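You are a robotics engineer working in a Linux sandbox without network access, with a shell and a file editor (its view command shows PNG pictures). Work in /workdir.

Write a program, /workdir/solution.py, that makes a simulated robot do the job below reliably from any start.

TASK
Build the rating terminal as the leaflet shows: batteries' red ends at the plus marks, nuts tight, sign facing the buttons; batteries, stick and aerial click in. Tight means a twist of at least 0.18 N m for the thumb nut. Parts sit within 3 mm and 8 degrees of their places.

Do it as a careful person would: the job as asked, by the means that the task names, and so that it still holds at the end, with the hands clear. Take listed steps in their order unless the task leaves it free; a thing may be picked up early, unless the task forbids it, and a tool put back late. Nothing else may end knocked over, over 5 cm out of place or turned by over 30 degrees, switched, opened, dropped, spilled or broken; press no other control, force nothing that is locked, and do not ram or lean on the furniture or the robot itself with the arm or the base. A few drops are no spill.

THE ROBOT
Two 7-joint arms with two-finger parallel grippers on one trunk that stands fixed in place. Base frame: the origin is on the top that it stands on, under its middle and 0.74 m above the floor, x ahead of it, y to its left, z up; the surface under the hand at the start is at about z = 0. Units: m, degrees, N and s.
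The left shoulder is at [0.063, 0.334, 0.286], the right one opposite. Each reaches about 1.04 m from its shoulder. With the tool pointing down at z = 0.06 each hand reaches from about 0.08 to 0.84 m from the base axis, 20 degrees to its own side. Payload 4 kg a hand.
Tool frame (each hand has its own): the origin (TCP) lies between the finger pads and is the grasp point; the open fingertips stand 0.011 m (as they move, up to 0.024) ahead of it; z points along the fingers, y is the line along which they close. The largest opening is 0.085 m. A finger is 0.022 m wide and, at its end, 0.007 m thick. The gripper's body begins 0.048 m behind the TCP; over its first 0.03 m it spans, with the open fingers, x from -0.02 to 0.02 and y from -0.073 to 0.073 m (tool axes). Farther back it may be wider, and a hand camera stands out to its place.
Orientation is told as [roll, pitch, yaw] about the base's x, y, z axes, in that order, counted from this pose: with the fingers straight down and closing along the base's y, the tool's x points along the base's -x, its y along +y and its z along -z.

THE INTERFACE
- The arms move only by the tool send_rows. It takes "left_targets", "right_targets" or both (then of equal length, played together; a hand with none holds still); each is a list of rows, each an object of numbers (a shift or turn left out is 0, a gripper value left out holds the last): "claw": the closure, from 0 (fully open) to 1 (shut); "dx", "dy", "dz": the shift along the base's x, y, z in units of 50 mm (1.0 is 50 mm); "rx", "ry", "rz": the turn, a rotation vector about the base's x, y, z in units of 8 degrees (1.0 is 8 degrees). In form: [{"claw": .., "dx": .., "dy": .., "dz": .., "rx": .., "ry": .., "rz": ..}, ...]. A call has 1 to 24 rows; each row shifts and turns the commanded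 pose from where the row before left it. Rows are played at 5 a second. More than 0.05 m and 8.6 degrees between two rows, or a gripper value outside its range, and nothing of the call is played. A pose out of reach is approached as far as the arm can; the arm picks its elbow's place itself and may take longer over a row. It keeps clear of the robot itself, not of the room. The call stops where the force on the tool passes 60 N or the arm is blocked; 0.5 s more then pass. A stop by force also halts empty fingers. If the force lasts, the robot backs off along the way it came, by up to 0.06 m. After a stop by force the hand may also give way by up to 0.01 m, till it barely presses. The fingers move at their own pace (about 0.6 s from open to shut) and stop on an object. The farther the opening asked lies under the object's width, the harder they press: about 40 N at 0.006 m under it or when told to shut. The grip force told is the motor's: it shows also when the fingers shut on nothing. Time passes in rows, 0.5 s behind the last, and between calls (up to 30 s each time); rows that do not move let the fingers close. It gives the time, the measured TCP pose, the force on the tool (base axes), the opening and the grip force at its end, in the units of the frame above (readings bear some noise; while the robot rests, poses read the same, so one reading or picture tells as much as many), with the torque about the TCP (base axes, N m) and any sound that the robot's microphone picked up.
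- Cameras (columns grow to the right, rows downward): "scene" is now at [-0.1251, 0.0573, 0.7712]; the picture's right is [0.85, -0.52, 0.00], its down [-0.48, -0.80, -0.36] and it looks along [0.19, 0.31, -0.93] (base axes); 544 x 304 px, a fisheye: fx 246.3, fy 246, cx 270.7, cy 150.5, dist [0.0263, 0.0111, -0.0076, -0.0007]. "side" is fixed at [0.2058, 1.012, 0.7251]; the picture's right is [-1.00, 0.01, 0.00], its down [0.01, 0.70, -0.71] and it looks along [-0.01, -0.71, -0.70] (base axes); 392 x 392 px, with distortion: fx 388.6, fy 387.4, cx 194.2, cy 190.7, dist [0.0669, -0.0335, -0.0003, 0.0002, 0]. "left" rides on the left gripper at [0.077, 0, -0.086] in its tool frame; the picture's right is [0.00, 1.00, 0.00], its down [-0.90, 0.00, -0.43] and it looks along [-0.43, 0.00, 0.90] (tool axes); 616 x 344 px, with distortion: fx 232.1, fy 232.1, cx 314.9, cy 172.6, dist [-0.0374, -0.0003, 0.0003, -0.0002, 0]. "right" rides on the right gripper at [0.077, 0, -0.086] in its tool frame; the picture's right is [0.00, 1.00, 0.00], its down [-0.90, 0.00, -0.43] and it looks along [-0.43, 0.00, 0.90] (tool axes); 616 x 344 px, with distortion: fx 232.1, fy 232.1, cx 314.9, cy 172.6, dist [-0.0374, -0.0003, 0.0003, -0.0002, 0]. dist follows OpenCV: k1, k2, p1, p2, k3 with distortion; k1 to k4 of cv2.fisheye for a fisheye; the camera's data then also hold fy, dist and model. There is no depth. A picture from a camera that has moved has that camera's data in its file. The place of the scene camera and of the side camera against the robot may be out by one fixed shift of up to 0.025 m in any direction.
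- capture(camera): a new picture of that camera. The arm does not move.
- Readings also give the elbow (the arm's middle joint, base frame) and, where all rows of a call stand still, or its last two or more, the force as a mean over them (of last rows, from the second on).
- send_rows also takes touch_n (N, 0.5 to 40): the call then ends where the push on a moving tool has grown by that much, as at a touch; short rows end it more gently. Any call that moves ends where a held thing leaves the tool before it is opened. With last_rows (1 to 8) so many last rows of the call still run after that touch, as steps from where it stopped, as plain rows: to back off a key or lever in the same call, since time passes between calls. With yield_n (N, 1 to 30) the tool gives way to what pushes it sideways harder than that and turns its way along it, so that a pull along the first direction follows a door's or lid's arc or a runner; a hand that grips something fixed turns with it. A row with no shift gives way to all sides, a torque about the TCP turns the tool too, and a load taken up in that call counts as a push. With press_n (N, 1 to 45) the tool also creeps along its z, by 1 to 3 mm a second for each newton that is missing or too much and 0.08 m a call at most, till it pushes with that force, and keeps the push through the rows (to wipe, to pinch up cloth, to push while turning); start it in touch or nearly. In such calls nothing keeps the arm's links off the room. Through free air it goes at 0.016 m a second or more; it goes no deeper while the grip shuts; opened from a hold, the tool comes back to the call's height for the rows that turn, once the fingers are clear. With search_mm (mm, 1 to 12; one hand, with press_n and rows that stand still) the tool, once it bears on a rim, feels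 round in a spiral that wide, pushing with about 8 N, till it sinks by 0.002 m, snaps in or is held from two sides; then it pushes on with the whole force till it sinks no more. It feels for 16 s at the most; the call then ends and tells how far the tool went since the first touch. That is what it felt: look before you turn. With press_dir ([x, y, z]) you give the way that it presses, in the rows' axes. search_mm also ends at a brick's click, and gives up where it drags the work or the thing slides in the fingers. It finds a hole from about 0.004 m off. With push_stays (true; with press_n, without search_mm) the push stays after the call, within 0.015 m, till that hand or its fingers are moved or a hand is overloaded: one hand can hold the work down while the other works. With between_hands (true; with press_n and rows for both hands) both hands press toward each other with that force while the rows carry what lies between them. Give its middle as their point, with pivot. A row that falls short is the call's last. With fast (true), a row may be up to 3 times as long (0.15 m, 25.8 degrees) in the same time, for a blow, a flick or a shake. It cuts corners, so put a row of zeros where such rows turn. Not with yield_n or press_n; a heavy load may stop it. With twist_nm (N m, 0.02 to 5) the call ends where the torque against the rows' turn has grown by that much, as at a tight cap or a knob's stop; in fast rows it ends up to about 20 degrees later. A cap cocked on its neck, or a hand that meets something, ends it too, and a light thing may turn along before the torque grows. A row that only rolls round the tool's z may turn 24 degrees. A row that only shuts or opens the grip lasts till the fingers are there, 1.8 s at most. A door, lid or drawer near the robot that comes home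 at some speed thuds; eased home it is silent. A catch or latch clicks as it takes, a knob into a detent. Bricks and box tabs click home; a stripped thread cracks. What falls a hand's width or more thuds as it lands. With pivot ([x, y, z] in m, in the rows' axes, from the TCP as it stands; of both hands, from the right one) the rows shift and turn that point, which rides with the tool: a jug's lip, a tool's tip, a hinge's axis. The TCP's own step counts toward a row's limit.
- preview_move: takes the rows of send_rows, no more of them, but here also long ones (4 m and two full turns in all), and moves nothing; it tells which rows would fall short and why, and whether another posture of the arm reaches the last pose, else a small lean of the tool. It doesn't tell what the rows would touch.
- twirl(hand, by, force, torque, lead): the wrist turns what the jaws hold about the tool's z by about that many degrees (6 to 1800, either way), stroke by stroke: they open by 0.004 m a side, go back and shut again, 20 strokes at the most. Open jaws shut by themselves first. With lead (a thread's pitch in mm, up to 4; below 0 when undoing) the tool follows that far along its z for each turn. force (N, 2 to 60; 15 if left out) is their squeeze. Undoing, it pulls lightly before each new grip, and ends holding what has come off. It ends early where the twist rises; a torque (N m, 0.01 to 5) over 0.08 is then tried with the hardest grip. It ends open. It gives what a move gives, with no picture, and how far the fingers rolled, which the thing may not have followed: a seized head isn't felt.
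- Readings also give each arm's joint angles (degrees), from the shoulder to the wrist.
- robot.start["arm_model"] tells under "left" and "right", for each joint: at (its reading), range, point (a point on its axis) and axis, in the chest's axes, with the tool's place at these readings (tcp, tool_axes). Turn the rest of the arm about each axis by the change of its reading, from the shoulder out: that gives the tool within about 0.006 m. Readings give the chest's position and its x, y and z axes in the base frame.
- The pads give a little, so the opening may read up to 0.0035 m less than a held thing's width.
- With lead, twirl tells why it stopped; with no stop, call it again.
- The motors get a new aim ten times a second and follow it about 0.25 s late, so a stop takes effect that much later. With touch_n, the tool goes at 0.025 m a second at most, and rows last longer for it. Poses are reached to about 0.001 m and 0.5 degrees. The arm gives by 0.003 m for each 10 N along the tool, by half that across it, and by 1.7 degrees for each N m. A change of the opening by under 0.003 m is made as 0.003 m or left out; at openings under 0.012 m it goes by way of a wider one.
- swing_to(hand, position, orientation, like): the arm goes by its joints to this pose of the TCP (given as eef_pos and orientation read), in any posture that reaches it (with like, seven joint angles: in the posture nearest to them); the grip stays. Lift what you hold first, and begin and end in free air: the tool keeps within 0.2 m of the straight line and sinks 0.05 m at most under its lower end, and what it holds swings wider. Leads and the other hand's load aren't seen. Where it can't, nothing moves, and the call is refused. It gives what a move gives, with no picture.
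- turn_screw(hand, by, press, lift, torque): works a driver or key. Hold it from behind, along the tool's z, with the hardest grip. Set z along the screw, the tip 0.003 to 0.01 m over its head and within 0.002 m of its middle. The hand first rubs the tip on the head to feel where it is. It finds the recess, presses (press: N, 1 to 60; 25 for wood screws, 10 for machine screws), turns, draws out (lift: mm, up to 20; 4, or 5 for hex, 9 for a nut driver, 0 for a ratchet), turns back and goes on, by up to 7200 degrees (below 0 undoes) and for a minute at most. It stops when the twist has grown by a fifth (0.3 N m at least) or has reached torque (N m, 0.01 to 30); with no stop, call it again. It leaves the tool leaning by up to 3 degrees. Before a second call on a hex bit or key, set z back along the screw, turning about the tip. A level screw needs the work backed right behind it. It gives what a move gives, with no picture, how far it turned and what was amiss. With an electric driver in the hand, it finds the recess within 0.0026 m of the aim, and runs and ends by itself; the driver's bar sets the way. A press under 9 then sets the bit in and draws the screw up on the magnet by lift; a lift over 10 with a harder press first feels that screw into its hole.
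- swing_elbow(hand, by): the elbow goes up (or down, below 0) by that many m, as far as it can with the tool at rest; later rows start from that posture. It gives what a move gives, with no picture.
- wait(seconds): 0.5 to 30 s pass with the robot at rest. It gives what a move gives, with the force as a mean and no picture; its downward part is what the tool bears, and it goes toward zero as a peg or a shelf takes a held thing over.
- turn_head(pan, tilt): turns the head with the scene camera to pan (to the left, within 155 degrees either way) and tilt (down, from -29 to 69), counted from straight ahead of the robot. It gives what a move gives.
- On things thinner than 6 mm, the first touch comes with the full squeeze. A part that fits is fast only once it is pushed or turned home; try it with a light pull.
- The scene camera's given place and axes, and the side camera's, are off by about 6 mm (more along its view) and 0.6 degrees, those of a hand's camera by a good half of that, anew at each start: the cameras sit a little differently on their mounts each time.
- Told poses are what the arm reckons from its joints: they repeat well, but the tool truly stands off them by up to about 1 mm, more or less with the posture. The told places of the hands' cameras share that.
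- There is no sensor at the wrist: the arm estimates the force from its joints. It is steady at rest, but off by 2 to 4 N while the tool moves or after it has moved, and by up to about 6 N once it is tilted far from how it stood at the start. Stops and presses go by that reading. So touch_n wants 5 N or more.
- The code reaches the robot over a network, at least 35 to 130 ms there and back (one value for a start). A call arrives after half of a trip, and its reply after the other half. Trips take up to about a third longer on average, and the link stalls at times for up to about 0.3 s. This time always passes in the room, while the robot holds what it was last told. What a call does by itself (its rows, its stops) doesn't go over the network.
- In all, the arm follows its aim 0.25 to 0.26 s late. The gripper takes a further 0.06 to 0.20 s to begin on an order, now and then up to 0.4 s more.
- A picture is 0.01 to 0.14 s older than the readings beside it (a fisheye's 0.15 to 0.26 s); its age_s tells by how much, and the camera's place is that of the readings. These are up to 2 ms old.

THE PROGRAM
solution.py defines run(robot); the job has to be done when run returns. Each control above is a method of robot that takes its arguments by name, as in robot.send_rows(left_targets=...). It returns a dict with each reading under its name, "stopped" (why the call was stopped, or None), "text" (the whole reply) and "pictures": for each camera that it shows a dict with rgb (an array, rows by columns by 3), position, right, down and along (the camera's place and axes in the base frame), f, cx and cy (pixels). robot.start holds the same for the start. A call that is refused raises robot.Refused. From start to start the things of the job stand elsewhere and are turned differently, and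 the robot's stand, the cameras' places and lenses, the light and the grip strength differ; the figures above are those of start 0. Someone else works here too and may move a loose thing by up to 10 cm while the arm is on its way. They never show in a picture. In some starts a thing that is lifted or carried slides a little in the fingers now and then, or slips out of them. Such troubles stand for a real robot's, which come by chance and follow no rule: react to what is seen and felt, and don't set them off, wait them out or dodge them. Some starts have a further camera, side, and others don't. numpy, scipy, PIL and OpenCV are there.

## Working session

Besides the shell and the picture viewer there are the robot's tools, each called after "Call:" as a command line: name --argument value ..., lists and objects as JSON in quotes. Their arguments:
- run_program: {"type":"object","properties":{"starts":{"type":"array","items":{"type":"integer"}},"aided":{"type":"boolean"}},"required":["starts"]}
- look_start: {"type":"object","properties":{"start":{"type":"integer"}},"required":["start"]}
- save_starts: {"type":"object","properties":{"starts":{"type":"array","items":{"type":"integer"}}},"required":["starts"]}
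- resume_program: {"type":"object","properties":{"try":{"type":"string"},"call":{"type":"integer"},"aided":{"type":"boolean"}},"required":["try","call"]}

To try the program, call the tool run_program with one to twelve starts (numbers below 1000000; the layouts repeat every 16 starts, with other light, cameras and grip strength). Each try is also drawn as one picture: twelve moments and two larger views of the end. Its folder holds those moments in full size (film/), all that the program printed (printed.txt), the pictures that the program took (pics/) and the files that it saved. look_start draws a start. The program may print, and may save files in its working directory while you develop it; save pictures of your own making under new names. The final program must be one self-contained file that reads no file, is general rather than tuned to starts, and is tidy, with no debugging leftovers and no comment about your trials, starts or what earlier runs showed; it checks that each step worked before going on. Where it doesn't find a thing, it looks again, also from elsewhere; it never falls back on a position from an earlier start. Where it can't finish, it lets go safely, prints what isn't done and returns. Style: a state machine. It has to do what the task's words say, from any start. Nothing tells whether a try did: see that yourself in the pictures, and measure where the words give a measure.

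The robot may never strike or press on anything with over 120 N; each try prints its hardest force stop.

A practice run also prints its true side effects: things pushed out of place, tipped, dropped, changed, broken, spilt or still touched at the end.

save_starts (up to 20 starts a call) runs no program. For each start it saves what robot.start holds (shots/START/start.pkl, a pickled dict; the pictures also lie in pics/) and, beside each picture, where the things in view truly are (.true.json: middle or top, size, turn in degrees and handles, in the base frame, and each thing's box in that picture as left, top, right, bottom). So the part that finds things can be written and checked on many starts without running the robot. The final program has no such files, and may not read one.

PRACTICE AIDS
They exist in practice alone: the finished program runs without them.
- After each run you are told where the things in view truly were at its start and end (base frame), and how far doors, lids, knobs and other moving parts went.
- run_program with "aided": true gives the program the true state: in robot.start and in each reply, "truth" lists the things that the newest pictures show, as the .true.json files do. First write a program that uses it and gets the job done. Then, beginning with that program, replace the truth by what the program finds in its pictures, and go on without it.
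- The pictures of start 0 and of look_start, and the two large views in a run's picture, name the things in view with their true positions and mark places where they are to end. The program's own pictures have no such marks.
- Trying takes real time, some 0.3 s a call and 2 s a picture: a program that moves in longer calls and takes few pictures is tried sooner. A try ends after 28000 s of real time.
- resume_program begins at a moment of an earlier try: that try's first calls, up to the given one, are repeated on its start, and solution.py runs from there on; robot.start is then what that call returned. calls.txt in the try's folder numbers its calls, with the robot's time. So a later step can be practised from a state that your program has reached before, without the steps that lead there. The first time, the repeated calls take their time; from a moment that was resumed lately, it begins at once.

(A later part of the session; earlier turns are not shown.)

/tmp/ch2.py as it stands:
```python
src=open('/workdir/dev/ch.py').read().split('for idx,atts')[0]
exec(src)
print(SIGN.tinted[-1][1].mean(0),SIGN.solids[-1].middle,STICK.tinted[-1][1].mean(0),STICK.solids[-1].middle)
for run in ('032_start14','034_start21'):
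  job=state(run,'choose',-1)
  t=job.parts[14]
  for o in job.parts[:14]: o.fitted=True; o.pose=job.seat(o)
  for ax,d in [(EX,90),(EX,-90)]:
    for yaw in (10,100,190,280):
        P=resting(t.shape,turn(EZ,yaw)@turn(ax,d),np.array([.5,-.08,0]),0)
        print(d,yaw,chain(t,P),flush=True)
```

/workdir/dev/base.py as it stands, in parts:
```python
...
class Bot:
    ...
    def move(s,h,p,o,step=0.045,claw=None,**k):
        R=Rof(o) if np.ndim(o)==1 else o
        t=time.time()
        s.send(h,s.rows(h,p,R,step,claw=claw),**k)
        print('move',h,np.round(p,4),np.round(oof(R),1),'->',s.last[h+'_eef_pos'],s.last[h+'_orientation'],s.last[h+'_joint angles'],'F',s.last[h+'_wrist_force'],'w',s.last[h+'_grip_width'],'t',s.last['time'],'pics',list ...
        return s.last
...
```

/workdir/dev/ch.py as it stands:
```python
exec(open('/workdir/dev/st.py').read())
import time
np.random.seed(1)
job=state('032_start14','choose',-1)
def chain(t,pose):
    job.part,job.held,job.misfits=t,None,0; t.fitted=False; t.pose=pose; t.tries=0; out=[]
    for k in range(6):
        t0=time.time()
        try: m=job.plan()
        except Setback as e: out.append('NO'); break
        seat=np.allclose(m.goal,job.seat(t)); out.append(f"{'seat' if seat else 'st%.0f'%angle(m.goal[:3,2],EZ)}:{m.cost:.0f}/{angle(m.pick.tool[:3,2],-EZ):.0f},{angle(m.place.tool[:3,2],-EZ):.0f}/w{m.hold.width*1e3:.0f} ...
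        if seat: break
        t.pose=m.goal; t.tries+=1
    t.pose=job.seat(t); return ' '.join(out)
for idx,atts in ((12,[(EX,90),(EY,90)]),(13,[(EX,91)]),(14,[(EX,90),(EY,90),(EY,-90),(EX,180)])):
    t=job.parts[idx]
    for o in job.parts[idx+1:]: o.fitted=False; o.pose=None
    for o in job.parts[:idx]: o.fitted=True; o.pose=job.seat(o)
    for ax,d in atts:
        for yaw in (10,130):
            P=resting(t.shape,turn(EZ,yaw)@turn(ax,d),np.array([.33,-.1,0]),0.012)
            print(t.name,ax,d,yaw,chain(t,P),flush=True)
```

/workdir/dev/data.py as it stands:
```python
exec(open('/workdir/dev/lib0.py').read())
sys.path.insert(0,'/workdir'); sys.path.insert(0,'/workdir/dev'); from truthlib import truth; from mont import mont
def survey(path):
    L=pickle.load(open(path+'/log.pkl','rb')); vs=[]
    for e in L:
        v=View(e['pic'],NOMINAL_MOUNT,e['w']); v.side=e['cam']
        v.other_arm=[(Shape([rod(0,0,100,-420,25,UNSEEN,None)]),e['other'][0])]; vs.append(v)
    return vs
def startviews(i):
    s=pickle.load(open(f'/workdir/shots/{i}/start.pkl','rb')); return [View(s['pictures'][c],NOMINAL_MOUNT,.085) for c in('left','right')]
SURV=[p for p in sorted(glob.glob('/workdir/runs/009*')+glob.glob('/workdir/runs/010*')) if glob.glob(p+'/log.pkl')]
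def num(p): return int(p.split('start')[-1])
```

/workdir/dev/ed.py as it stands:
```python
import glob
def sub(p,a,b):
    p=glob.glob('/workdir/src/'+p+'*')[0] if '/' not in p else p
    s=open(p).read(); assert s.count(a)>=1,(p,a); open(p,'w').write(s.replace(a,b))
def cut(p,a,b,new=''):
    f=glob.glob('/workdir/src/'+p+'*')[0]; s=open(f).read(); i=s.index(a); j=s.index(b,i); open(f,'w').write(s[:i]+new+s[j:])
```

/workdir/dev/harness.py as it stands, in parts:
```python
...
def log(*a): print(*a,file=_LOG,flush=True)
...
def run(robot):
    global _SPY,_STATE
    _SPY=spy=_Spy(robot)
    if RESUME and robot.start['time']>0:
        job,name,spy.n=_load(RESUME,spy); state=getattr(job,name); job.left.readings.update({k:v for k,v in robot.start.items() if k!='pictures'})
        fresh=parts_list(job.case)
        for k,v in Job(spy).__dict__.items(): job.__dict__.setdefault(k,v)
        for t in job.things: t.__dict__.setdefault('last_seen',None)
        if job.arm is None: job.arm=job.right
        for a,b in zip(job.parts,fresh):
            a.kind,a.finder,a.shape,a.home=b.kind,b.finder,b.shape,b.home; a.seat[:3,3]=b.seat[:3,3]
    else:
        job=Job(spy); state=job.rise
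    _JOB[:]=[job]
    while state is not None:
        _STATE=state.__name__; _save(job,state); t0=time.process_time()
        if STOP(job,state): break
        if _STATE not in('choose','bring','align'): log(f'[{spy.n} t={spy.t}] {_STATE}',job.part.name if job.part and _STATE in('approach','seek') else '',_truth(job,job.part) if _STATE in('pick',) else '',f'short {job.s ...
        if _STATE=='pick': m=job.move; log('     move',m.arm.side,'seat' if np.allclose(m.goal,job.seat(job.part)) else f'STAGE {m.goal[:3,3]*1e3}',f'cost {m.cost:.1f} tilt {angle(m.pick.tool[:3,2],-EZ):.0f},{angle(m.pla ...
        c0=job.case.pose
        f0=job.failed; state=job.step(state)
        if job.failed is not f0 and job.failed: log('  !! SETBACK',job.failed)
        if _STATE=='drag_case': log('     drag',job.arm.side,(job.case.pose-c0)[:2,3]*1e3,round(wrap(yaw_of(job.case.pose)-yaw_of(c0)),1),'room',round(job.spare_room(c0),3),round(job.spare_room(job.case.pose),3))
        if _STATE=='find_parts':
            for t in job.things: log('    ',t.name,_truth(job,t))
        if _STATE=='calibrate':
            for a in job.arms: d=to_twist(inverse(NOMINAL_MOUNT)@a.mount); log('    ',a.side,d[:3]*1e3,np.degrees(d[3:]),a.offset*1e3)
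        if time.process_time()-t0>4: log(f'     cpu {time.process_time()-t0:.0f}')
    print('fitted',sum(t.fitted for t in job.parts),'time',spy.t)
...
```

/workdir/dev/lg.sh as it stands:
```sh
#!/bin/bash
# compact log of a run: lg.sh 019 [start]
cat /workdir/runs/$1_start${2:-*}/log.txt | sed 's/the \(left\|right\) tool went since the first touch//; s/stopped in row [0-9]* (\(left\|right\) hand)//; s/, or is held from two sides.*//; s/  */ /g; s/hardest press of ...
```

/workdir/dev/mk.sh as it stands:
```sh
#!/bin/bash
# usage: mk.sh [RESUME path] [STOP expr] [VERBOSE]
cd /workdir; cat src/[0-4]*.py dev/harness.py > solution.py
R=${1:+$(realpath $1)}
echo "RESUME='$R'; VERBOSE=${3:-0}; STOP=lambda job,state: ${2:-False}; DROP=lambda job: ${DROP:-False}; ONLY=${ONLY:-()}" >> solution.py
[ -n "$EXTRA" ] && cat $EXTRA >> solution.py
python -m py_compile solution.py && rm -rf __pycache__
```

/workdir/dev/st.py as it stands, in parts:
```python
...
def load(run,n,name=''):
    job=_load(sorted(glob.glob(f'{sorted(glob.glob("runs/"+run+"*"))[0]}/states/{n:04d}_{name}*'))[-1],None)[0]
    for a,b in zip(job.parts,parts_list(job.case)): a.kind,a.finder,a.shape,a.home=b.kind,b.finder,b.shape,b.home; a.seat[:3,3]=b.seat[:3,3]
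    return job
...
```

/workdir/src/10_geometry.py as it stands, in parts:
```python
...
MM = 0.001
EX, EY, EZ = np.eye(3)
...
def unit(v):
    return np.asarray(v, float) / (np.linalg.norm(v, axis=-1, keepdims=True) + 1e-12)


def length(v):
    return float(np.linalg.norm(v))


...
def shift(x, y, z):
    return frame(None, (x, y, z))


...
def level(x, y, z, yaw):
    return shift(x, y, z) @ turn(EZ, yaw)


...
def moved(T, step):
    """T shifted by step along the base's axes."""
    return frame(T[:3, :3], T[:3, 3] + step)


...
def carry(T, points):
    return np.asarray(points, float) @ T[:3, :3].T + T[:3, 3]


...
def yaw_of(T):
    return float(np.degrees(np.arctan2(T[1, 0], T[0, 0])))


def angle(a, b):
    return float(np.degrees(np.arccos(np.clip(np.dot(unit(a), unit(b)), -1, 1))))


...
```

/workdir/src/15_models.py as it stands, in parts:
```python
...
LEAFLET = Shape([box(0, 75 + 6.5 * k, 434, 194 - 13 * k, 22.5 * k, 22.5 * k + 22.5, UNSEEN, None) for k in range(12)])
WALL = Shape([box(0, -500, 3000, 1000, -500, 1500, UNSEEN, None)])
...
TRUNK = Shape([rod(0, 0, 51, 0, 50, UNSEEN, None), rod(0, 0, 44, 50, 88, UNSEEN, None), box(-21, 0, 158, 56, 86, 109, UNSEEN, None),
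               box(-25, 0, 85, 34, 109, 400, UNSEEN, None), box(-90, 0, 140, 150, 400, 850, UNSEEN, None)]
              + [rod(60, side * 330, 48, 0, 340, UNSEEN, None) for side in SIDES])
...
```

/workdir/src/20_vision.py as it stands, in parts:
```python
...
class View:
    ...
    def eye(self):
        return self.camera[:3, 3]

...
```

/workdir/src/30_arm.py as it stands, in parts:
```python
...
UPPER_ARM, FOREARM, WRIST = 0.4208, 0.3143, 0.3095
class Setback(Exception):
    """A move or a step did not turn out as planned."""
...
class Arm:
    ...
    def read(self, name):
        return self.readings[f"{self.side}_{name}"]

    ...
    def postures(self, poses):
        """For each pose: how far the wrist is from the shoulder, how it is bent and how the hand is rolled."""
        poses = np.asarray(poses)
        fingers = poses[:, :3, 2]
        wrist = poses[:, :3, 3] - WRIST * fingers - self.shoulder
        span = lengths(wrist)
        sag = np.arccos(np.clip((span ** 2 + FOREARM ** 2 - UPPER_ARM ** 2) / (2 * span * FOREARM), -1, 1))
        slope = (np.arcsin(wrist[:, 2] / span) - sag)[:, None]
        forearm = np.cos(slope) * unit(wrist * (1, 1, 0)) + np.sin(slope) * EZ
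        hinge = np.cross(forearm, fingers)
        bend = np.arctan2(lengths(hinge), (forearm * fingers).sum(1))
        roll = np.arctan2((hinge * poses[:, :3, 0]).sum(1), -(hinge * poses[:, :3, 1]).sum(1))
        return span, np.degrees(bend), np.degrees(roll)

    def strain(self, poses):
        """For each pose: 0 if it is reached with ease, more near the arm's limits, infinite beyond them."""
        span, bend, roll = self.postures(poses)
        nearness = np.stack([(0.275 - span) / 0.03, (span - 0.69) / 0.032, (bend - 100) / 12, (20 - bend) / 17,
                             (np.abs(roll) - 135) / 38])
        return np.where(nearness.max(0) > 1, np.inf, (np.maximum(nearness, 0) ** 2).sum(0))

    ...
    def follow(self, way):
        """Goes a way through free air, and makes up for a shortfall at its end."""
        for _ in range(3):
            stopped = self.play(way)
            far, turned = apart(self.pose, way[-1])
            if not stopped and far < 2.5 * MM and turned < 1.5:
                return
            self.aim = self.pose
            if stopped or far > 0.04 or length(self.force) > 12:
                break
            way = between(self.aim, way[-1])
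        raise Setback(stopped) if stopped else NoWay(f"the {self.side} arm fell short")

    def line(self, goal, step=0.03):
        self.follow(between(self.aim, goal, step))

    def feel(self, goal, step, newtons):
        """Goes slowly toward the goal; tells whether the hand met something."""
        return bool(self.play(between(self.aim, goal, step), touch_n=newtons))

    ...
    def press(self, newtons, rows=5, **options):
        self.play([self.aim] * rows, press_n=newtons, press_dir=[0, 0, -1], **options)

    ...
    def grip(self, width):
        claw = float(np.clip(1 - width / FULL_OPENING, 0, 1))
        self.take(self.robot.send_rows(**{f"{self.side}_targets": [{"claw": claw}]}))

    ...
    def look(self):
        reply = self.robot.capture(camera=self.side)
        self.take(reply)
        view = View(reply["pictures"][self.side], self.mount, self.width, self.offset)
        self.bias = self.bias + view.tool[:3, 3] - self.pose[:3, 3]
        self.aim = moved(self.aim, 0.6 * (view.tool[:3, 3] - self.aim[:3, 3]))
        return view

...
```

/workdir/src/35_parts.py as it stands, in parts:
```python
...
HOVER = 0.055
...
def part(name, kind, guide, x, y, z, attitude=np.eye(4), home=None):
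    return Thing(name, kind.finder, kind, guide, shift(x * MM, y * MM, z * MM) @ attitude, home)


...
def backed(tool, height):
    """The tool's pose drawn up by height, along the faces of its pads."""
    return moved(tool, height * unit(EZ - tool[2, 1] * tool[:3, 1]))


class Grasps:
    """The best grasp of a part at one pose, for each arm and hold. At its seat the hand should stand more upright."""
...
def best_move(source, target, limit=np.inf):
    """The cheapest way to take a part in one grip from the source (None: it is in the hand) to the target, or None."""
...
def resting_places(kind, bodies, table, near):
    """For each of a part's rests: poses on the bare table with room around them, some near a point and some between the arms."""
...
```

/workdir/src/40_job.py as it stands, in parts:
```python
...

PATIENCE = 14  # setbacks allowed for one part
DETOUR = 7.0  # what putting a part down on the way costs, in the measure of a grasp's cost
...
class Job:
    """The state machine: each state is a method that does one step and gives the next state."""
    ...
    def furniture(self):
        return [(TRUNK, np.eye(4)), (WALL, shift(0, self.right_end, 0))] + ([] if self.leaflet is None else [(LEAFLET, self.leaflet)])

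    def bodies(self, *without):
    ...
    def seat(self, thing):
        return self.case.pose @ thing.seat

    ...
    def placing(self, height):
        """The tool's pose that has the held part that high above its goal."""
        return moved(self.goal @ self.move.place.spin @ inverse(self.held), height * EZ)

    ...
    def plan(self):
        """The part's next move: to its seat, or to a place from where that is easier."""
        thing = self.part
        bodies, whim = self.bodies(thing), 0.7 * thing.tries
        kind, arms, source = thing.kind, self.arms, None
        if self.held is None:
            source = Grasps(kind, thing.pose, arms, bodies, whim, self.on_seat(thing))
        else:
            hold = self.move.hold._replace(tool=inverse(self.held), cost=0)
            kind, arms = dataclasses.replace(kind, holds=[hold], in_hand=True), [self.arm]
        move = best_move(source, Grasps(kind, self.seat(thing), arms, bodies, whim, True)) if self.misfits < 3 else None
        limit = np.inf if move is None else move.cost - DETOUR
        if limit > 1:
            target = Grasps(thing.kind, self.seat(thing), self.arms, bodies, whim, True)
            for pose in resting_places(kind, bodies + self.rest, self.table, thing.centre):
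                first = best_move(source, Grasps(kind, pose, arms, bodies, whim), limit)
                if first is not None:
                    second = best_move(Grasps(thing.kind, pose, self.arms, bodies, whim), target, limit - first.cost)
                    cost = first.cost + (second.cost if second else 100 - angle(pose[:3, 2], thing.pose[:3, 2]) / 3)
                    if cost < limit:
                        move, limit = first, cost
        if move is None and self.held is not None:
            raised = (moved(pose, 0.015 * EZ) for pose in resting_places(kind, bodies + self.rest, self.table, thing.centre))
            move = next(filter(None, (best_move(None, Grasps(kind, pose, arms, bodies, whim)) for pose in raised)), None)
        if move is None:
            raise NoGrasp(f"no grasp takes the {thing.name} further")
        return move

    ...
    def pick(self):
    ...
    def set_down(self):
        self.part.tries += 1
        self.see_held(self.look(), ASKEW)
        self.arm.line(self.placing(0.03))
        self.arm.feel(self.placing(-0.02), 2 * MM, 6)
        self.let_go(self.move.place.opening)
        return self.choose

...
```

```bash
cd /workdir; grep -n -A16 "^def hand_balls" src/*.py | cut -c1-200; grep -A3 -B3 "^490 " runs/035_start21/elbow.txt | cut -c1-220 | sed 's/(.l.*), (/(/'; grep  "^2[5-7][0-9] " runs/035_start20/elbow.txt | sed 's/(.l.*), (/(/' | head -12; cat > /tmp/q.py <<'E'
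exec(open('/workdir/dev/st.py').read())
job=load('035_start21',487); print(job.right_end, job.leaflet[:2,3], yaw_of(job.leaflet)); T=job.move.pick.tool; print(T[:3,3],T[:3,2],T[:3,3]-WRIST*T[:3,2])
job=load('035_start20',197); print(job.right_end, job.leaflet[:2,3], yaw_of(job.leaflet)); T=job.move.pick.tool; print(T[:3,3],T[:3,2],T[:3,3]-WRIST*T[:3,2])
E
python /tmp/q.py
```

```text
src/15_models.py:111:def hand_balls(width):
src/15_models.py-112-    """The gripper, its camera and the wrist as balls (x, y, z, radius) in the tool's frame."""
src/15_models.py-113-    y, tip = width / 2 / MM, fingertip(width) / MM
src/15_models.py-114-    half = [(x, y + dy, tip, 0) for x in (-11, -5.5, 0, 5.5, 11) for dy in (0, 3.7, 7.4)]
src/15_models.py-115-    half += [(x, y + 3.7, tip - z, 3.7) for x in (-7.5, -2.5, 2.5, 7.5) for z in range(4, 39, 5)]
src/15_models.py-116-    half += [(x, y + 7.3 + max(0, z - 14) * 0.3, tip - z, 6) for x in (-3, 3) for z in range(13, 45, 6)]
src/15_models.py-117-    half += [(x, y + dy, tip - 50, 9) for x in (-7, 7) for dy in (9, 23)]
src/15_models.py-118-    half += [(x, (y + 23) * (1 - t) + (55 + y / 5) * t, (tip - 50) * (1 - t) - 85 * t, 10) for x in (-9, 9) for t in (0.33, 0.67, 1)]
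src/15_models.py-119-    half += [(x, y / 2 + 12, tip / 2 - 52, 12) for x in (-8, 8)] + [(62, 25, -160, 24), (0, 10, -102, 38)]
src/15_models.py-120-    rest = [(80, 0, -97, 22), (55, 0, -118, 16), (-48, 0, -110, 22), (0, 0, -140, 42)] + [(0, 0, -z, 48) for z in (185, 230, 275, 320)]
src/15_models.py-121-    half = np.array(half, float)
src/15_models.py-122-    return np.concatenate([half, half * (1, -1, 1, 1), np.array(rest, float)]) * MM
483 send_rows ('l', [0.099, 0.3859, 0.701], [-50.5, 9.0, 13.3, 92.2, -2.0, 78.9, 4.1]) ('r', [0.2599, -0.3347, 0.656], [0.3, 28.6, -15.3, 109.6, 10.9, 43.2, -21.3])
486 send_rows ('l', [0.099, 0.3859, 0.701], [-50.5, 9.1, 13.3, 92.2, -2.0, 78.9, 4.1]) ('r', [0.2831, -0.374, 0.64], [-9.8, 32.8, -13.4, 113.8, 12.8, 34.7, -11.9])
488 send_rows ('l', [0.099, 0.3859, 0.701], [-50.5, 9.0, 13.3, 92.2, -2.0, 78.9, 4.1]) ('r', [0.282, -0.373, 0.64], [-9.6, 32.8, -13.3, 113.9, 12.9, 34.7, -12.0])
490 send_rows ('l', [0.099, 0.3859, 0.701], [-50.5, 9.1, 13.3, 92.2, -2.0, 78.9, 4.1]) ('r', [0.438, -0.353, 0.4688], [-2.6, 64.3, -6.1, 58.6, 4.4, 101.7, -2.7])
491 send_rows ('l', [0.099, 0.3859, 0.701], [-50.5, 9.0, 13.3, 92.2, -2.0, 78.9, 4.1]) ('r', [0.4268, -0.352, 0.4909], [-2.6, 60.9, -6.2, 58.0, 4.2, 105.6, -2.6])
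492 send_rows ('l', [0.099, 0.3859, 0.701], [-50.5, 9.0, 13.3, 92.2, -2.0, 78.9, 4.1]) ('r', [0.4268, -0.352, 0.4909], [-2.6, 61.0, -6.1, 58.0, 4.2, 105.7, -2.6])
494 send_rows ('l', [0.099, 0.3859, 0.701], [-50.5, 9.0, 13.3, 92.2, -2.0, 78.9, 4.1]) ('r', [0.421, -0.3252, 0.502], [1.6, 59.2, -7.1, 57.8, 1.2, 107.9, -7.2])
251 send_rows ('l', [0.0881, 0.3911, 0.7011], [-61.1, 9.1, 0.1, 91.9, 0.1, 78.9, 1.4]) ('r', [0.127, -0.3551, 0.7011], [-13.9, 10.5, -57.0, 124.5, -103.7, -36.6, -99.5])
253 wait ('l', [0.0881, 0.3911, 0.7011], [-61.1, 9.1, 0.1, 91.9, 0.1, 78.9, 1.5]) ('r', [0.127, -0.3551, 0.7011], [-13.9, 10.5, -57.0, 124.5, -103.7, -36.6, -99.5])
255 swing_to ('l', [0.0881, 0.3911, 0.7011], [-61.1, 9.2, 0.1, 91.9, 0.1, 78.9, 1.4]) ('r', [0.153, -0.379, 0.693], [-22.7, 15.2, -69.9, 124.4, -100.1, -42.8, -101.9])
256 swing_to ('l', [0.0881, 0.3911, 0.7011], [-61.1, 9.2, 0.1, 91.9, 0.1, 78.9, 1.4]) ('r', [0.2068, -0.4202, 0.67], [-27.8, 25.0, -83.8, 124.4, -94.9, -55.8, -104.9])
257 swing_to ('l', [0.0881, 0.3911, 0.7011], [-61.1, 9.2, 0.1, 91.9, 0.1, 78.9, 1.4]) ('r', [0.2579, -0.4471, 0.6388], [-27.5, 33.9, -92.0, 124.5, -91.7, -67.7, -106.3])
258 swing_to ('l', [0.0881, 0.3911, 0.7011], [-61.1, 9.2, 0.1, 91.9, 0.1, 78.9, 1.4]) ('r', [0.327, -0.465, 0.5818], [-24.3, 46.2, -101.4, 124.5, -87.9, -84.5, -106.9])
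259 swing_to ('l', [0.0881, 0.3911, 0.7011], [-61.1, 9.2, 0.1, 91.9, 0.1, 78.9, 1.4]) ('r', [0.3892, -0.4589, 0.5148], [-19.2, 57.8, -109.9, 124.6, -84.4, -101.1, -106.6])
261 send_rows ('l', [0.0881, 0.3911, 0.7011], [-61.1, 9.1, 0.1, 91.9, 0.1, 78.9, 1.4]) ('r', [0.4559, -0.474, 0.2919], [-18.4, 90.0, -92.7, 56.1, -131.4, -106.8, -74.2])
262 wait ('l', [0.0881, 0.3911, 0.7011], [-61.1, 9.1, 0.1, 91.9, 0.1, 78.9, 1.5]) ('r', [0.4559, -0.474, 0.2919], [-18.4, 90.0, -92.7, 56.0, -131.4, -106.8, -74.3])
263 send_rows ('l', [0.0881, 0.3911, 0.7011], [-61.1, 9.1, 0.1, 91.9, 0.1, 78.9, 1.5]) ('r', [0.4549, -0.4721, 0.3181], [-18.1, 86.5, -93.5, 55.3, -134.2, -109.0, -75.8])
265 swing_to ('l', [0.0881, 0.3911, 0.7011], [-61.1, 9.2, 0.1, 91.9, 0.1, 78.9, 1.5]) ('r', [0.4579, -0.4679, 0.2799], [-17.3, 91.6, -105.4, 55.7, -125.2, -114.0, -80.8])
267 send_rows ('l', [0.0881, 0.3911, 0.7011], [-61.1, 9.1, 0.1, 91.9, 0.1, 78.9, 1.5]) ('r', [0.4521, -0.4831, 0.276], [-19.6, 92.2, -96.6, 62.7, -129.1, -104.9, -80.7])Traceback (most recent call last):
  File "/tmp/q.py", line 2, in <module>
    job=load('035_start21',487); print(job.right_end, job.leaflet[:2,3], yaw_of(job.leaflet)); T=job.move.pick.tool; print(T[:3,3],T[:3,2],T[:3,3]-WRIST*T[:3,2])
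  File "<string>", line 9, in load
  File "/workdir/dev/harness.py", line 62, in _load
    job.board,job.plate=job.parts[3],job.parts[9]; job.left.other,job.right.other=job.right,job.left; job.set_parking(); [a.__dict__.setdefault("barred",[]) for a in job.arms]
                        ~~~~~~~~~^^^
IndexError: list index out of range
```

```bash
cd /workdir; sed -i 's/job.board,job.plate=job.parts\[3\],job.parts\[9\]; //' dev/harness.py; sed -i 's/for a,b in zip(job.parts,parts_list(job.case)): a.kind/for a,b in zip(job.things[2:],parts_list(job.case)): a.kind/' dev/st.py; sed -i 's/for a,b in zip(job.parts,fresh):/for a,b in zip(job.things[2:],fresh):/' dev/harness.py; python /tmp/q.py; grep -n -A22 "^def find_leaflet" src/25_finding.py | cut -c1-170; grep -n -A14 "^def clearance" src/*.py | cut -c1-190
```

```text
-0.5919999999999999 [0.48 0.25] -87.00000000027303
[ 0.5  -0.33  0.02] [-0.71 -0.   -0.71] [ 0.72 -0.33  0.24]
-0.5439999999999998 [0.5  0.18] -102.00000000025805
[ 0.5  -0.16  0.02] [ 0.71  0.   -0.71] [ 0.28 -0.16  0.24]
126:def find_leaflet(evidence, where):
127-    """The pose of the leaflet's stand, by the straight foot of its sheet."""
128-    plan = evidence.plan("any", 0, where & (GRID[..., 0] > 0.36))
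129-    plan = np.clip(2.5 * plan + 1.1, -1, 1) * (np.abs(plan) > 0.01)
130-    for spot in rectangles(plan, (0.43, 0.044), 1):
131-        return spot if spot[0, 1] > 0 else spot @ turn(EZ, 180)
132-    return None
133-
134-
135-def levels(bodies, spot):
136-    """The heights that something could rest on around a spot."""
137-    eye = np.r_[spot[:2], 1.0]
138-    points = np.concatenate([[spot], ring(spot, 0.012, 0.012)[0], ring(spot, 0.024, 0.024)[0]])
139-    rays = unit(points - eye)
140-    heights = np.round(1 + cast(bodies, eye, rays)[0] * rays[:, 2], 3)
141-    values, counts = np.unique(heights[heights < 0.06], return_counts=True)
142-    return values[np.argsort(-counts)[:2]] if len(values) else [0.0]
143-
144-
145-def resting(shape, attitude, spot, z):
146-    """The pose with this attitude that has the shape's brightest part over spot and its lowest point at z."""
147-    origin = np.r_[spot[:2], 0] - carry(attitude, shape.tinted[-1][1].mean(0))
148-    return moved(attitude, np.r_[origin[:2], z - carry(attitude, shape.corners)[:, 2].min()])
src/10_geometry.py:287:def clearance(poses, balls, bodies, enough):
src/10_geometry.py-288-    """How far balls (x, y, z, radius), taken to each of the poses, stay off the table and the bodies."""
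src/10_geometry.py-289-    points = np.concatenate([carry(T, balls[:, :3]) for T in poses])
src/10_geometry.py-290-    radii = np.tile(balls[:, 3], len(poses))
src/10_geometry.py-291-    least = min(enough, (points[:, 2] - radii).min())
src/10_geometry.py-292-    lo, hi = (points - radii[:, None]).min(0), (points + radii[:, None]).max(0)
src/10_geometry.py-293-    for shape, T in bodies:
src/10_geometry.py-294-        centre = carry(T, shape.middle)
src/10_geometry.py-295-        if length(centre - np.clip(centre, lo, hi)) > shape.reach + least:
src/10_geometry.py-296-            continue
src/10_geometry.py-297-        local = carry(inverse(T), points)
src/10_geometry.py-298-        near = np.flatnonzero(lengths(local - np.clip(local, shape.lo, shape.hi)) - radii < max(least, 1e-9))
src/10_geometry.py-299-        if len(near):
src/10_geometry.py-300-            least = min(least, (shape.gap(local[near]) - radii[near]).min())
src/10_geometry.py-301-    return float(least)
```

View /workdir/runs/035_start21/film.png

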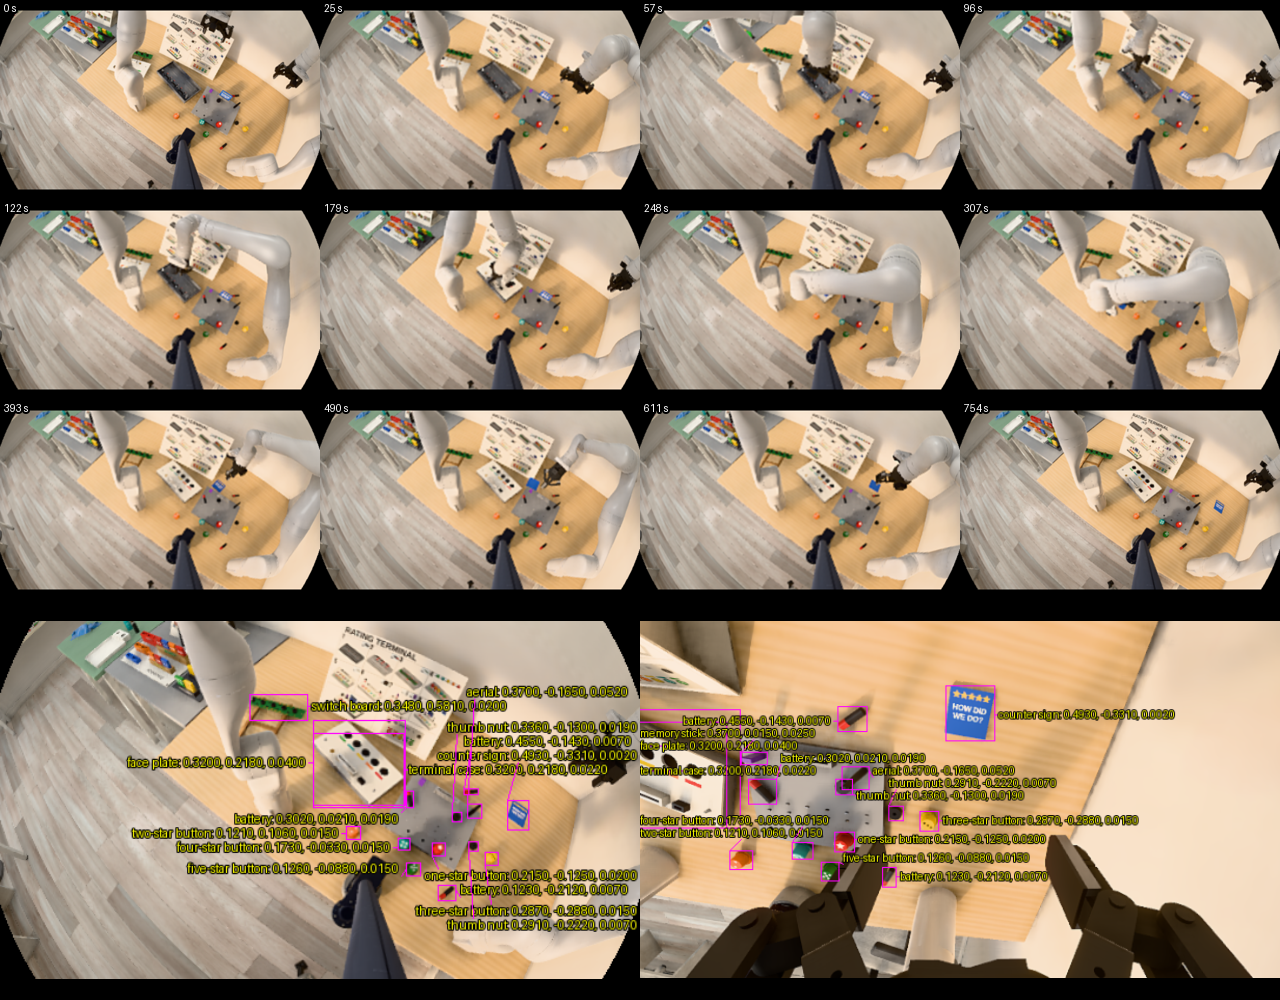

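```bash
cd /workdir; python - <<'E'
exec(open('/workdir/dev/ed.py').read())
sub('40','''        return [(TRUNK, np.eye(4)), (WALL, shift(0, self.right_end, 0))] + ([] if self.leaflet is None else [(LEAFLET, self.leaflet)])
''','''        walls = [(WALL, shift(0, self.right_end, 0)), (WALL, level(FAR_END, 0, 0, 90))]
        return [(TRUNK, np.eye(4))] + walls + ([] if self.leaflet is None else [(LEAFLET, self.leaflet)])
''')
sub('40',"PATIENCE = 14","FAR_END = 0.69  # a wall may stand this far ahead of the robot\nPATIENCE = 14")
sub('30','''how it is bent and how the hand is rolled."""''','''how it is bent, how the hand is rolled and the forearm twisted."""''')
sub('30','''        return span, np.degrees(bend), np.degrees(roll)
''','''        twist = np.arccos(np.clip((unit(hinge) * unit(np.cross(EZ, wrist))).sum(1), -1, 1))
        return span, np.degrees(bend), np.degrees(roll), np.degrees(twist)
''')
sub('30',"span, bend, roll = self.postures(poses)","span, bend, roll, twist = self.postures(poses)")
sub('30',"(np.abs(roll) - 135) / 38])","(np.abs(roll) - 135) / 38, (twist - 45) / 45])")
sub('30','''        raise Setback(stopped) if stopped else NoWay''','''        if not stopped or "blocked" in stopped:
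            self.barred.append(way[-1])
        raise Setback(stopped) if stopped else NoWay''')
E
grep -n -A3 "^def unit" src/10_geometry.py; python /tmp/ch2.py; cat dev/mm.sh
```

```text
8:def unit(v):
9-    return np.asarray(v, float) / (np.linalg.norm(v, axis=-1, keepdims=True) + 1e-12)
10-
11-
[0.   0.   0.04] [0.   0.   0.04] [-0.    0.    0.03] [0.   0.   0.03]
90 10 seat:12/45,45/w70/1s
90 100 st90:5/0,0/w75/1s seat:12/45,45/w70/1s
90 190 st90:3/0,0/w70/1s seat:12/45,45/w70/1s
90 280 st90:5/0,0/w75/2s seat:12/45,45/w70/1s
-90 10 st90:3/0,0/w70/1s seat:12/45,45/w70/1s
-90 100 st90:5/0,0/w75/2s seat:12/45,45/w70/1s
-90 190 seat:12/45,45/w70/1s
-90 280 st90:5/0,0/w75/1s seat:12/45,45/w70/1s
90 10 st0:8/45,45/w70/1s seat:1/0,0/w4/0s
90 100 st90:3/0,0/w70/1s st90:3/0,0/w70/1s st90:4/0,0/w70/1s st90:4/0,0/w70/1s st90:5/0,0/w70/1s st90:4/0,0/w70/1s
90 190 st0:29/45,45/w70/1s seat:1/0,0/w4/0s
90 280 st0:10/45,45/w70/1s seat:1/0,0/w4/0s
-90 10 st90:2/0,0/w70/1s seat:12/45,45/w70/1s
-90 100 seat:13/45,45/w70/0s
-90 190 seat:12/45,45/w70/1s
-90 280 st90:2/0,0/w70/1s seat:12/45,45/w70/1s
#!/bin/bash
# mm.sh N... : mock runs, two at a time
export OMP_NUM_THREADS=1 OPENBLAS_NUM_THREADS=1
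cd /workdir; printf "%s\n" "$@" | xargs -P2 -I{} bash -c 'rm -rf /tmp/mock{}; mkdir -p /tmp/mock{}; sed "s#/tmp/mock#/tmp/mock{}#g" dev/mock.py > /tmp/mock{}/m.py; timeout 500 python /tmp/mock{}/m.py {} "$EV" > /tmp/mock{}/out.txt 2>&1'
for i in "$@"; do echo "== $i: $(tail -n 4 /tmp/mock$i/out.txt)"; grep -E "SETB|drag |STAGE|noway" /tmp/mock$i/log.txt | cut -c1-150 | awk "!s[substr(\$0,1,24)]++" | head -4; done
```

```bash
cd /workdir; python - <<'E'
exec(open('/workdir/dev/ed.py').read())
sub('40','''        if limit > 1:
            target = Grasps(thing.kind, self.seat(thing), self.arms, bodies, whim, True)
            for pose in resting_places(kind, bodies + self.rest, self.table, thing.centre):
                first = best_move(source, Grasps(kind, pose, arms, bodies, whim), limit)
                if first is not None:
                    second = best_move(Grasps(thing.kind, pose, self.arms, bodies, whim), target, limit - first.cost)
                    cost = first.cost + (second.cost if second else 100 - angle(pose[:3, 2], thing.pose[:3, 2]) / 3)
                    if cost < limit:
                        move, limit = first, cost
        if move is None and self.held is not None:
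            raised = (moved(pose, 0.015 * EZ) for pose in resting_places(kind, bodies + self.rest, self.table, thing.centre))
            move = next(filter(None, (best_move(None, Grasps(kind, pose, arms, bodies, whim)) for pose in raised)), None)
''','''        places = list(resting_places(kind, bodies + self.rest, self.table, thing.centre)) if limit > 1 else []
        goals = [(0, Grasps(thing.kind, self.seat(thing), self.arms, bodies, whim, True))]
        goals += [(4 * DETOUR, Grasps(thing.kind, pose, self.arms, bodies, whim)) for pose in places if pose[2, 2] > 0.99]
        for pose in places:
            first = best_move(source, Grasps(kind, pose, arms, bodies, whim), limit)
            if first is not None:
                stage, onward = Grasps(thing.kind, pose, self.arms, bodies, whim), 120 - angle(pose[:3, 2], thing.pose[:3, 2]) / 3
                for extra, goal in goals:
                    second = best_move(stage, goal, min(onward, limit - first.cost) - extra)
                    onward = extra + second.cost if second else onward
                if first.cost + onward < limit:
                    move, limit = first, first.cost + onward
        if move is None and self.held is not None:
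            drops = (best_move(None, Grasps(kind, moved(pose, 0.015 * EZ), arms, bodies, whim)) for pose in places)
            move = next(filter(None, drops), None)
''')
sub('40','''        self.arm.feel(self.placing(-0.02), 2 * MM, 6)
''','''        if self.arm.feel(self.placing(-0.02), 2 * MM, 6):
            self.arm.press(5, 2)
''')
E
python /tmp/ch2.py; cat >> dev/harness.py <<'E'
_sd=Job.set_down; _lg=Job.let_go
def _tt(job,tag):
    x=min(job.robot.truth or [{'centre':0}],key=lambda x:length(carry(job.goal,job.part.shape.middle)-x['centre']))
    if 'name' in x: log('     ~',tag,x['name'],np.round((x['centre']-carry(job.goal,job.part.shape.middle))*1e3,1),'t',x['tilt'],'goal',job.goal[:3,3]*1e3,round(angle(job.goal[:3,2],EZ)))
def let_go(job,opening):
    if _STATE!='set_down' or job.robot.truth is None: return _lg(job,opening)
    job.look(); _tt(job,'down'); job.part.pose,job.held=job.arm.pose@job.held,None
    job.arm.grip(opening); job.look(); _tt(job,'open'); job.arm.line(backed(job.arm.aim,HOVER),0.02); job.look(); _tt(job,'up')
Job.let_go=let_go
E
```

```text
[0.   0.   0.04] [0.   0.   0.04] [-0.    0.    0.03] [0.   0.   0.03]
90 10 seat:12/45,45/w70/1s
90 100 st90:5/0,0/w75/2s seat:12/45,45/w70/1s
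90 190 st90:3/0,0/w70/1s seat:12/45,45/w70/1s
90 280 st90:5/0,0/w75/2s seat:12/45,45/w70/1s
-90 10 st90:3/0,0/w70/2s seat:12/45,45/w70/1s
-90 100 st90:5/0,0/w75/3s seat:12/45,45/w70/1s
-90 190 seat:12/45,45/w70/1s
-90 280 st90:5/0,0/w75/3s seat:12/45,45/w70/1s
90 10 st0:8/45,45/w70/1s seat:1/0,0/w4/0s
90 100 st90:2/0,0/w70/2s st0:8/45,45/w70/2s seat:2/0,0/w4/0s
90 190 st0:29/45,45/w70/2s seat:1/0,0/w4/0s
90 280 st0:10/45,45/w70/1s seat:1/0,0/w4/0s
-90 10 st90:2/0,0/w70/2s seat:12/45,45/w70/1s
-90 100 seat:13/45,45/w70/1s
-90 190 seat:12/45,45/w70/1s
-90 280 st90:2/0,0/w70/2s seat:11/45,45/w70/1s
```

```bash
cd /workdir; python - <<'E'
exec(open('/workdir/dev/ed.py').read())
cut('40',"        goals = [(0, Grasps(thing.kind","        for pose in places:\n","""        goals = [(0, Grasps(thing.kind, self.seat(thing), self.arms, bodies, whim, True))]
        for upright in (Grasps(thing.kind, pose, self.arms, bodies, whim) for pose in places if pose[2, 2] > 0.99):
            last = best_move(upright, goals[0][1], limit - DETOUR)
            goals += [(DETOUR + last.cost, upright)] if last else []
""")
sub('40','''"""The part's next move: to its seat, or to a place from where that is easier."""''','''"""The part's next move: to its seat, or to a place from where that is easier, at once or by standing it up."""''')
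E
sed -n '/def plan(self)/,/def plan_drag/p' src/40_job.py; python /tmp/ch2.py | tail -8; python dev/ch.py
```

```text
    def plan(self):
        """The part's next move: to its seat, or to a place from where that is easier, at once or by standing it up."""
        thing = self.part
        bodies, whim = self.bodies(thing), 0.7 * thing.tries
        kind, arms, source = thing.kind, self.arms, None
        if self.held is None:
            source = Grasps(kind, thing.pose, arms, bodies, whim, self.on_seat(thing))
        else:
            hold = self.move.hold._replace(tool=inverse(self.held), cost=0)
            kind, arms = dataclasses.replace(kind, holds=[hold], in_hand=True), [self.arm]
        move = best_move(source, Grasps(kind, self.seat(thing), arms, bodies, whim, True)) if self.misfits < 3 else None
        limit = np.inf if move is None else move.cost - DETOUR
        places = list(resting_places(kind, bodies + self.rest, self.table, thing.centre)) if limit > 1 else []
        goals = [(0, Grasps(thing.kind, self.seat(thing), self.arms, bodies, whim, True))]
        for upright in (Grasps(thing.kind, pose, self.arms, bodies, whim) for pose in places if pose[2, 2] > 0.99):
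            last = best_move(upright, goals[0][1], limit - DETOUR)
            goals += [(DETOUR + last.cost, upright)] if last else []
        for pose in places:
            first = best_move(source, Grasps(kind, pose, arms, bodies, whim), limit)
            if first is not None:
                stage, onward = Grasps(thing.kind, pose, self.arms, bodies, whim), 120 - angle(pose[:3, 2], thing.pose[:3, 2]) / 3
                for extra, goal in goals:
                    second = best_move(stage, goal, min(onward, limit - first.cost) - extra)
                    onward = extra + second.cost if second else onward
                if first.cost + onward < limit:
                    move, limit = first, first.cost + onward
        if move is None and self.held is not None:
            drops = (best_move(None, Grasps(kind, moved(pose, 0.015 * EZ), arms, bodies, whim)) for pose in places)
            move = next(filter(None, drops), None)
        if move is None:
            raise NoGrasp(f"no grasp takes the {thing.name} further")
        return move

    def plan_drag(self):
90 10 st0:8/45,45/w70/2s seat:1/0,0/w4/0s
90 100 st90:2/0,0/w70/2s st0:8/45,45/w70/2s seat:2/0,0/w4/0s
90 190 st90:2/0,0/w70/2s st0:9/45,45/w70/1s seat:2/0,0/w4/0s
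90 280 st0:10/45,45/w70/1s seat:1/0,0/w4/0s
-90 10 st90:2/0,0/w70/2s seat:12/45,45/w70/0s
-90 100 seat:13/45,45/w70/1s
-90 190 seat:12/45,45/w70/1s
-90 280 st90:2/0,0/w70/2s seat:12/45,45/w70/0s
memory stick [1. 0. 0.] 90 10 st0:10/45,45/w17/2s seat:1/0,0/w9/0s
memory stick [1. 0. 0.] 90 130 st0:8/45,45/w17/2s seat:1/0,0/w9/0s
memory stick [0. 1. 0.] 90 10 st0:9/45,45/w9/2s seat:0/0,0/w9/0s
memory stick [0. 1. 0.] 90 130 st0:8/45,45/w9/2s seat:1/0,0/w9/0s
aerial [1. 0. 0.] 91 10 st0:10/46,45/w13/0s seat:0/0,0/w13/0s
aerial [1. 0. 0.] 91 130 st0:8/46,45/w13/0s seat:0/0,0/w13/0s
sign [1. 0. 0.] 90 10 st90:4/0,0/w75/2s seat:12/45,45/w70/1s
sign [1. 0. 0.] 90 130 st0:10/45,45/w70/2s seat:1/0,0/w4/0s
sign [0. 1. 0.] 90 10 st0:8/45,45/w4/2s seat:1/0,0/w4/0s
sign [0. 1. 0.] 90 130 st0:6/45,45/w4/2s seat:1/0,0/w4/0s
sign [0. 1. 0.] -90 10 seat:10/45,45/w4/1s
sign [0. 1. 0.] -90 130 st0:6/45,45/w4/2s seat:0/0,0/w4/0s
sign [1. 0. 0.] 180 10 st90:9/45,45/w4/3s seat:10/45,45/w4/1s
sign [1. 0. 0.] 180 130 st90:8/45,45/w70/3s seat:12/45,45/w70/1s
```

```bash
cd /workdir; ONLY="('face plate','sign')" DROP="4*(job.part.name=='sign')" dev/mk.sh; cat > dev/cy.sh <<'E'
#!/bin/bash
for d in /workdir/runs/$1_start*; do s=${d##*start}; echo == $s; W=125 /workdir/dev/lg.sh $1 $s | grep "SETBACK\|\*\* CY\| pick \| move \|~ " | sed 's/counter sign//; s/ t=[0-9.]*//; s/ open .*\]$//; s/^ *move//; s/STAGE.*\]/ST/' | awk '/DROP|forced drop/{p=1} p' | grep -v "forced drop" | awk '/ pick /{printf "%s",$0; next} 1' | uniq -c | sed 's/^ *1 //'; done
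E
chmod +x dev/cy.sh
```

```text
(no output)
```

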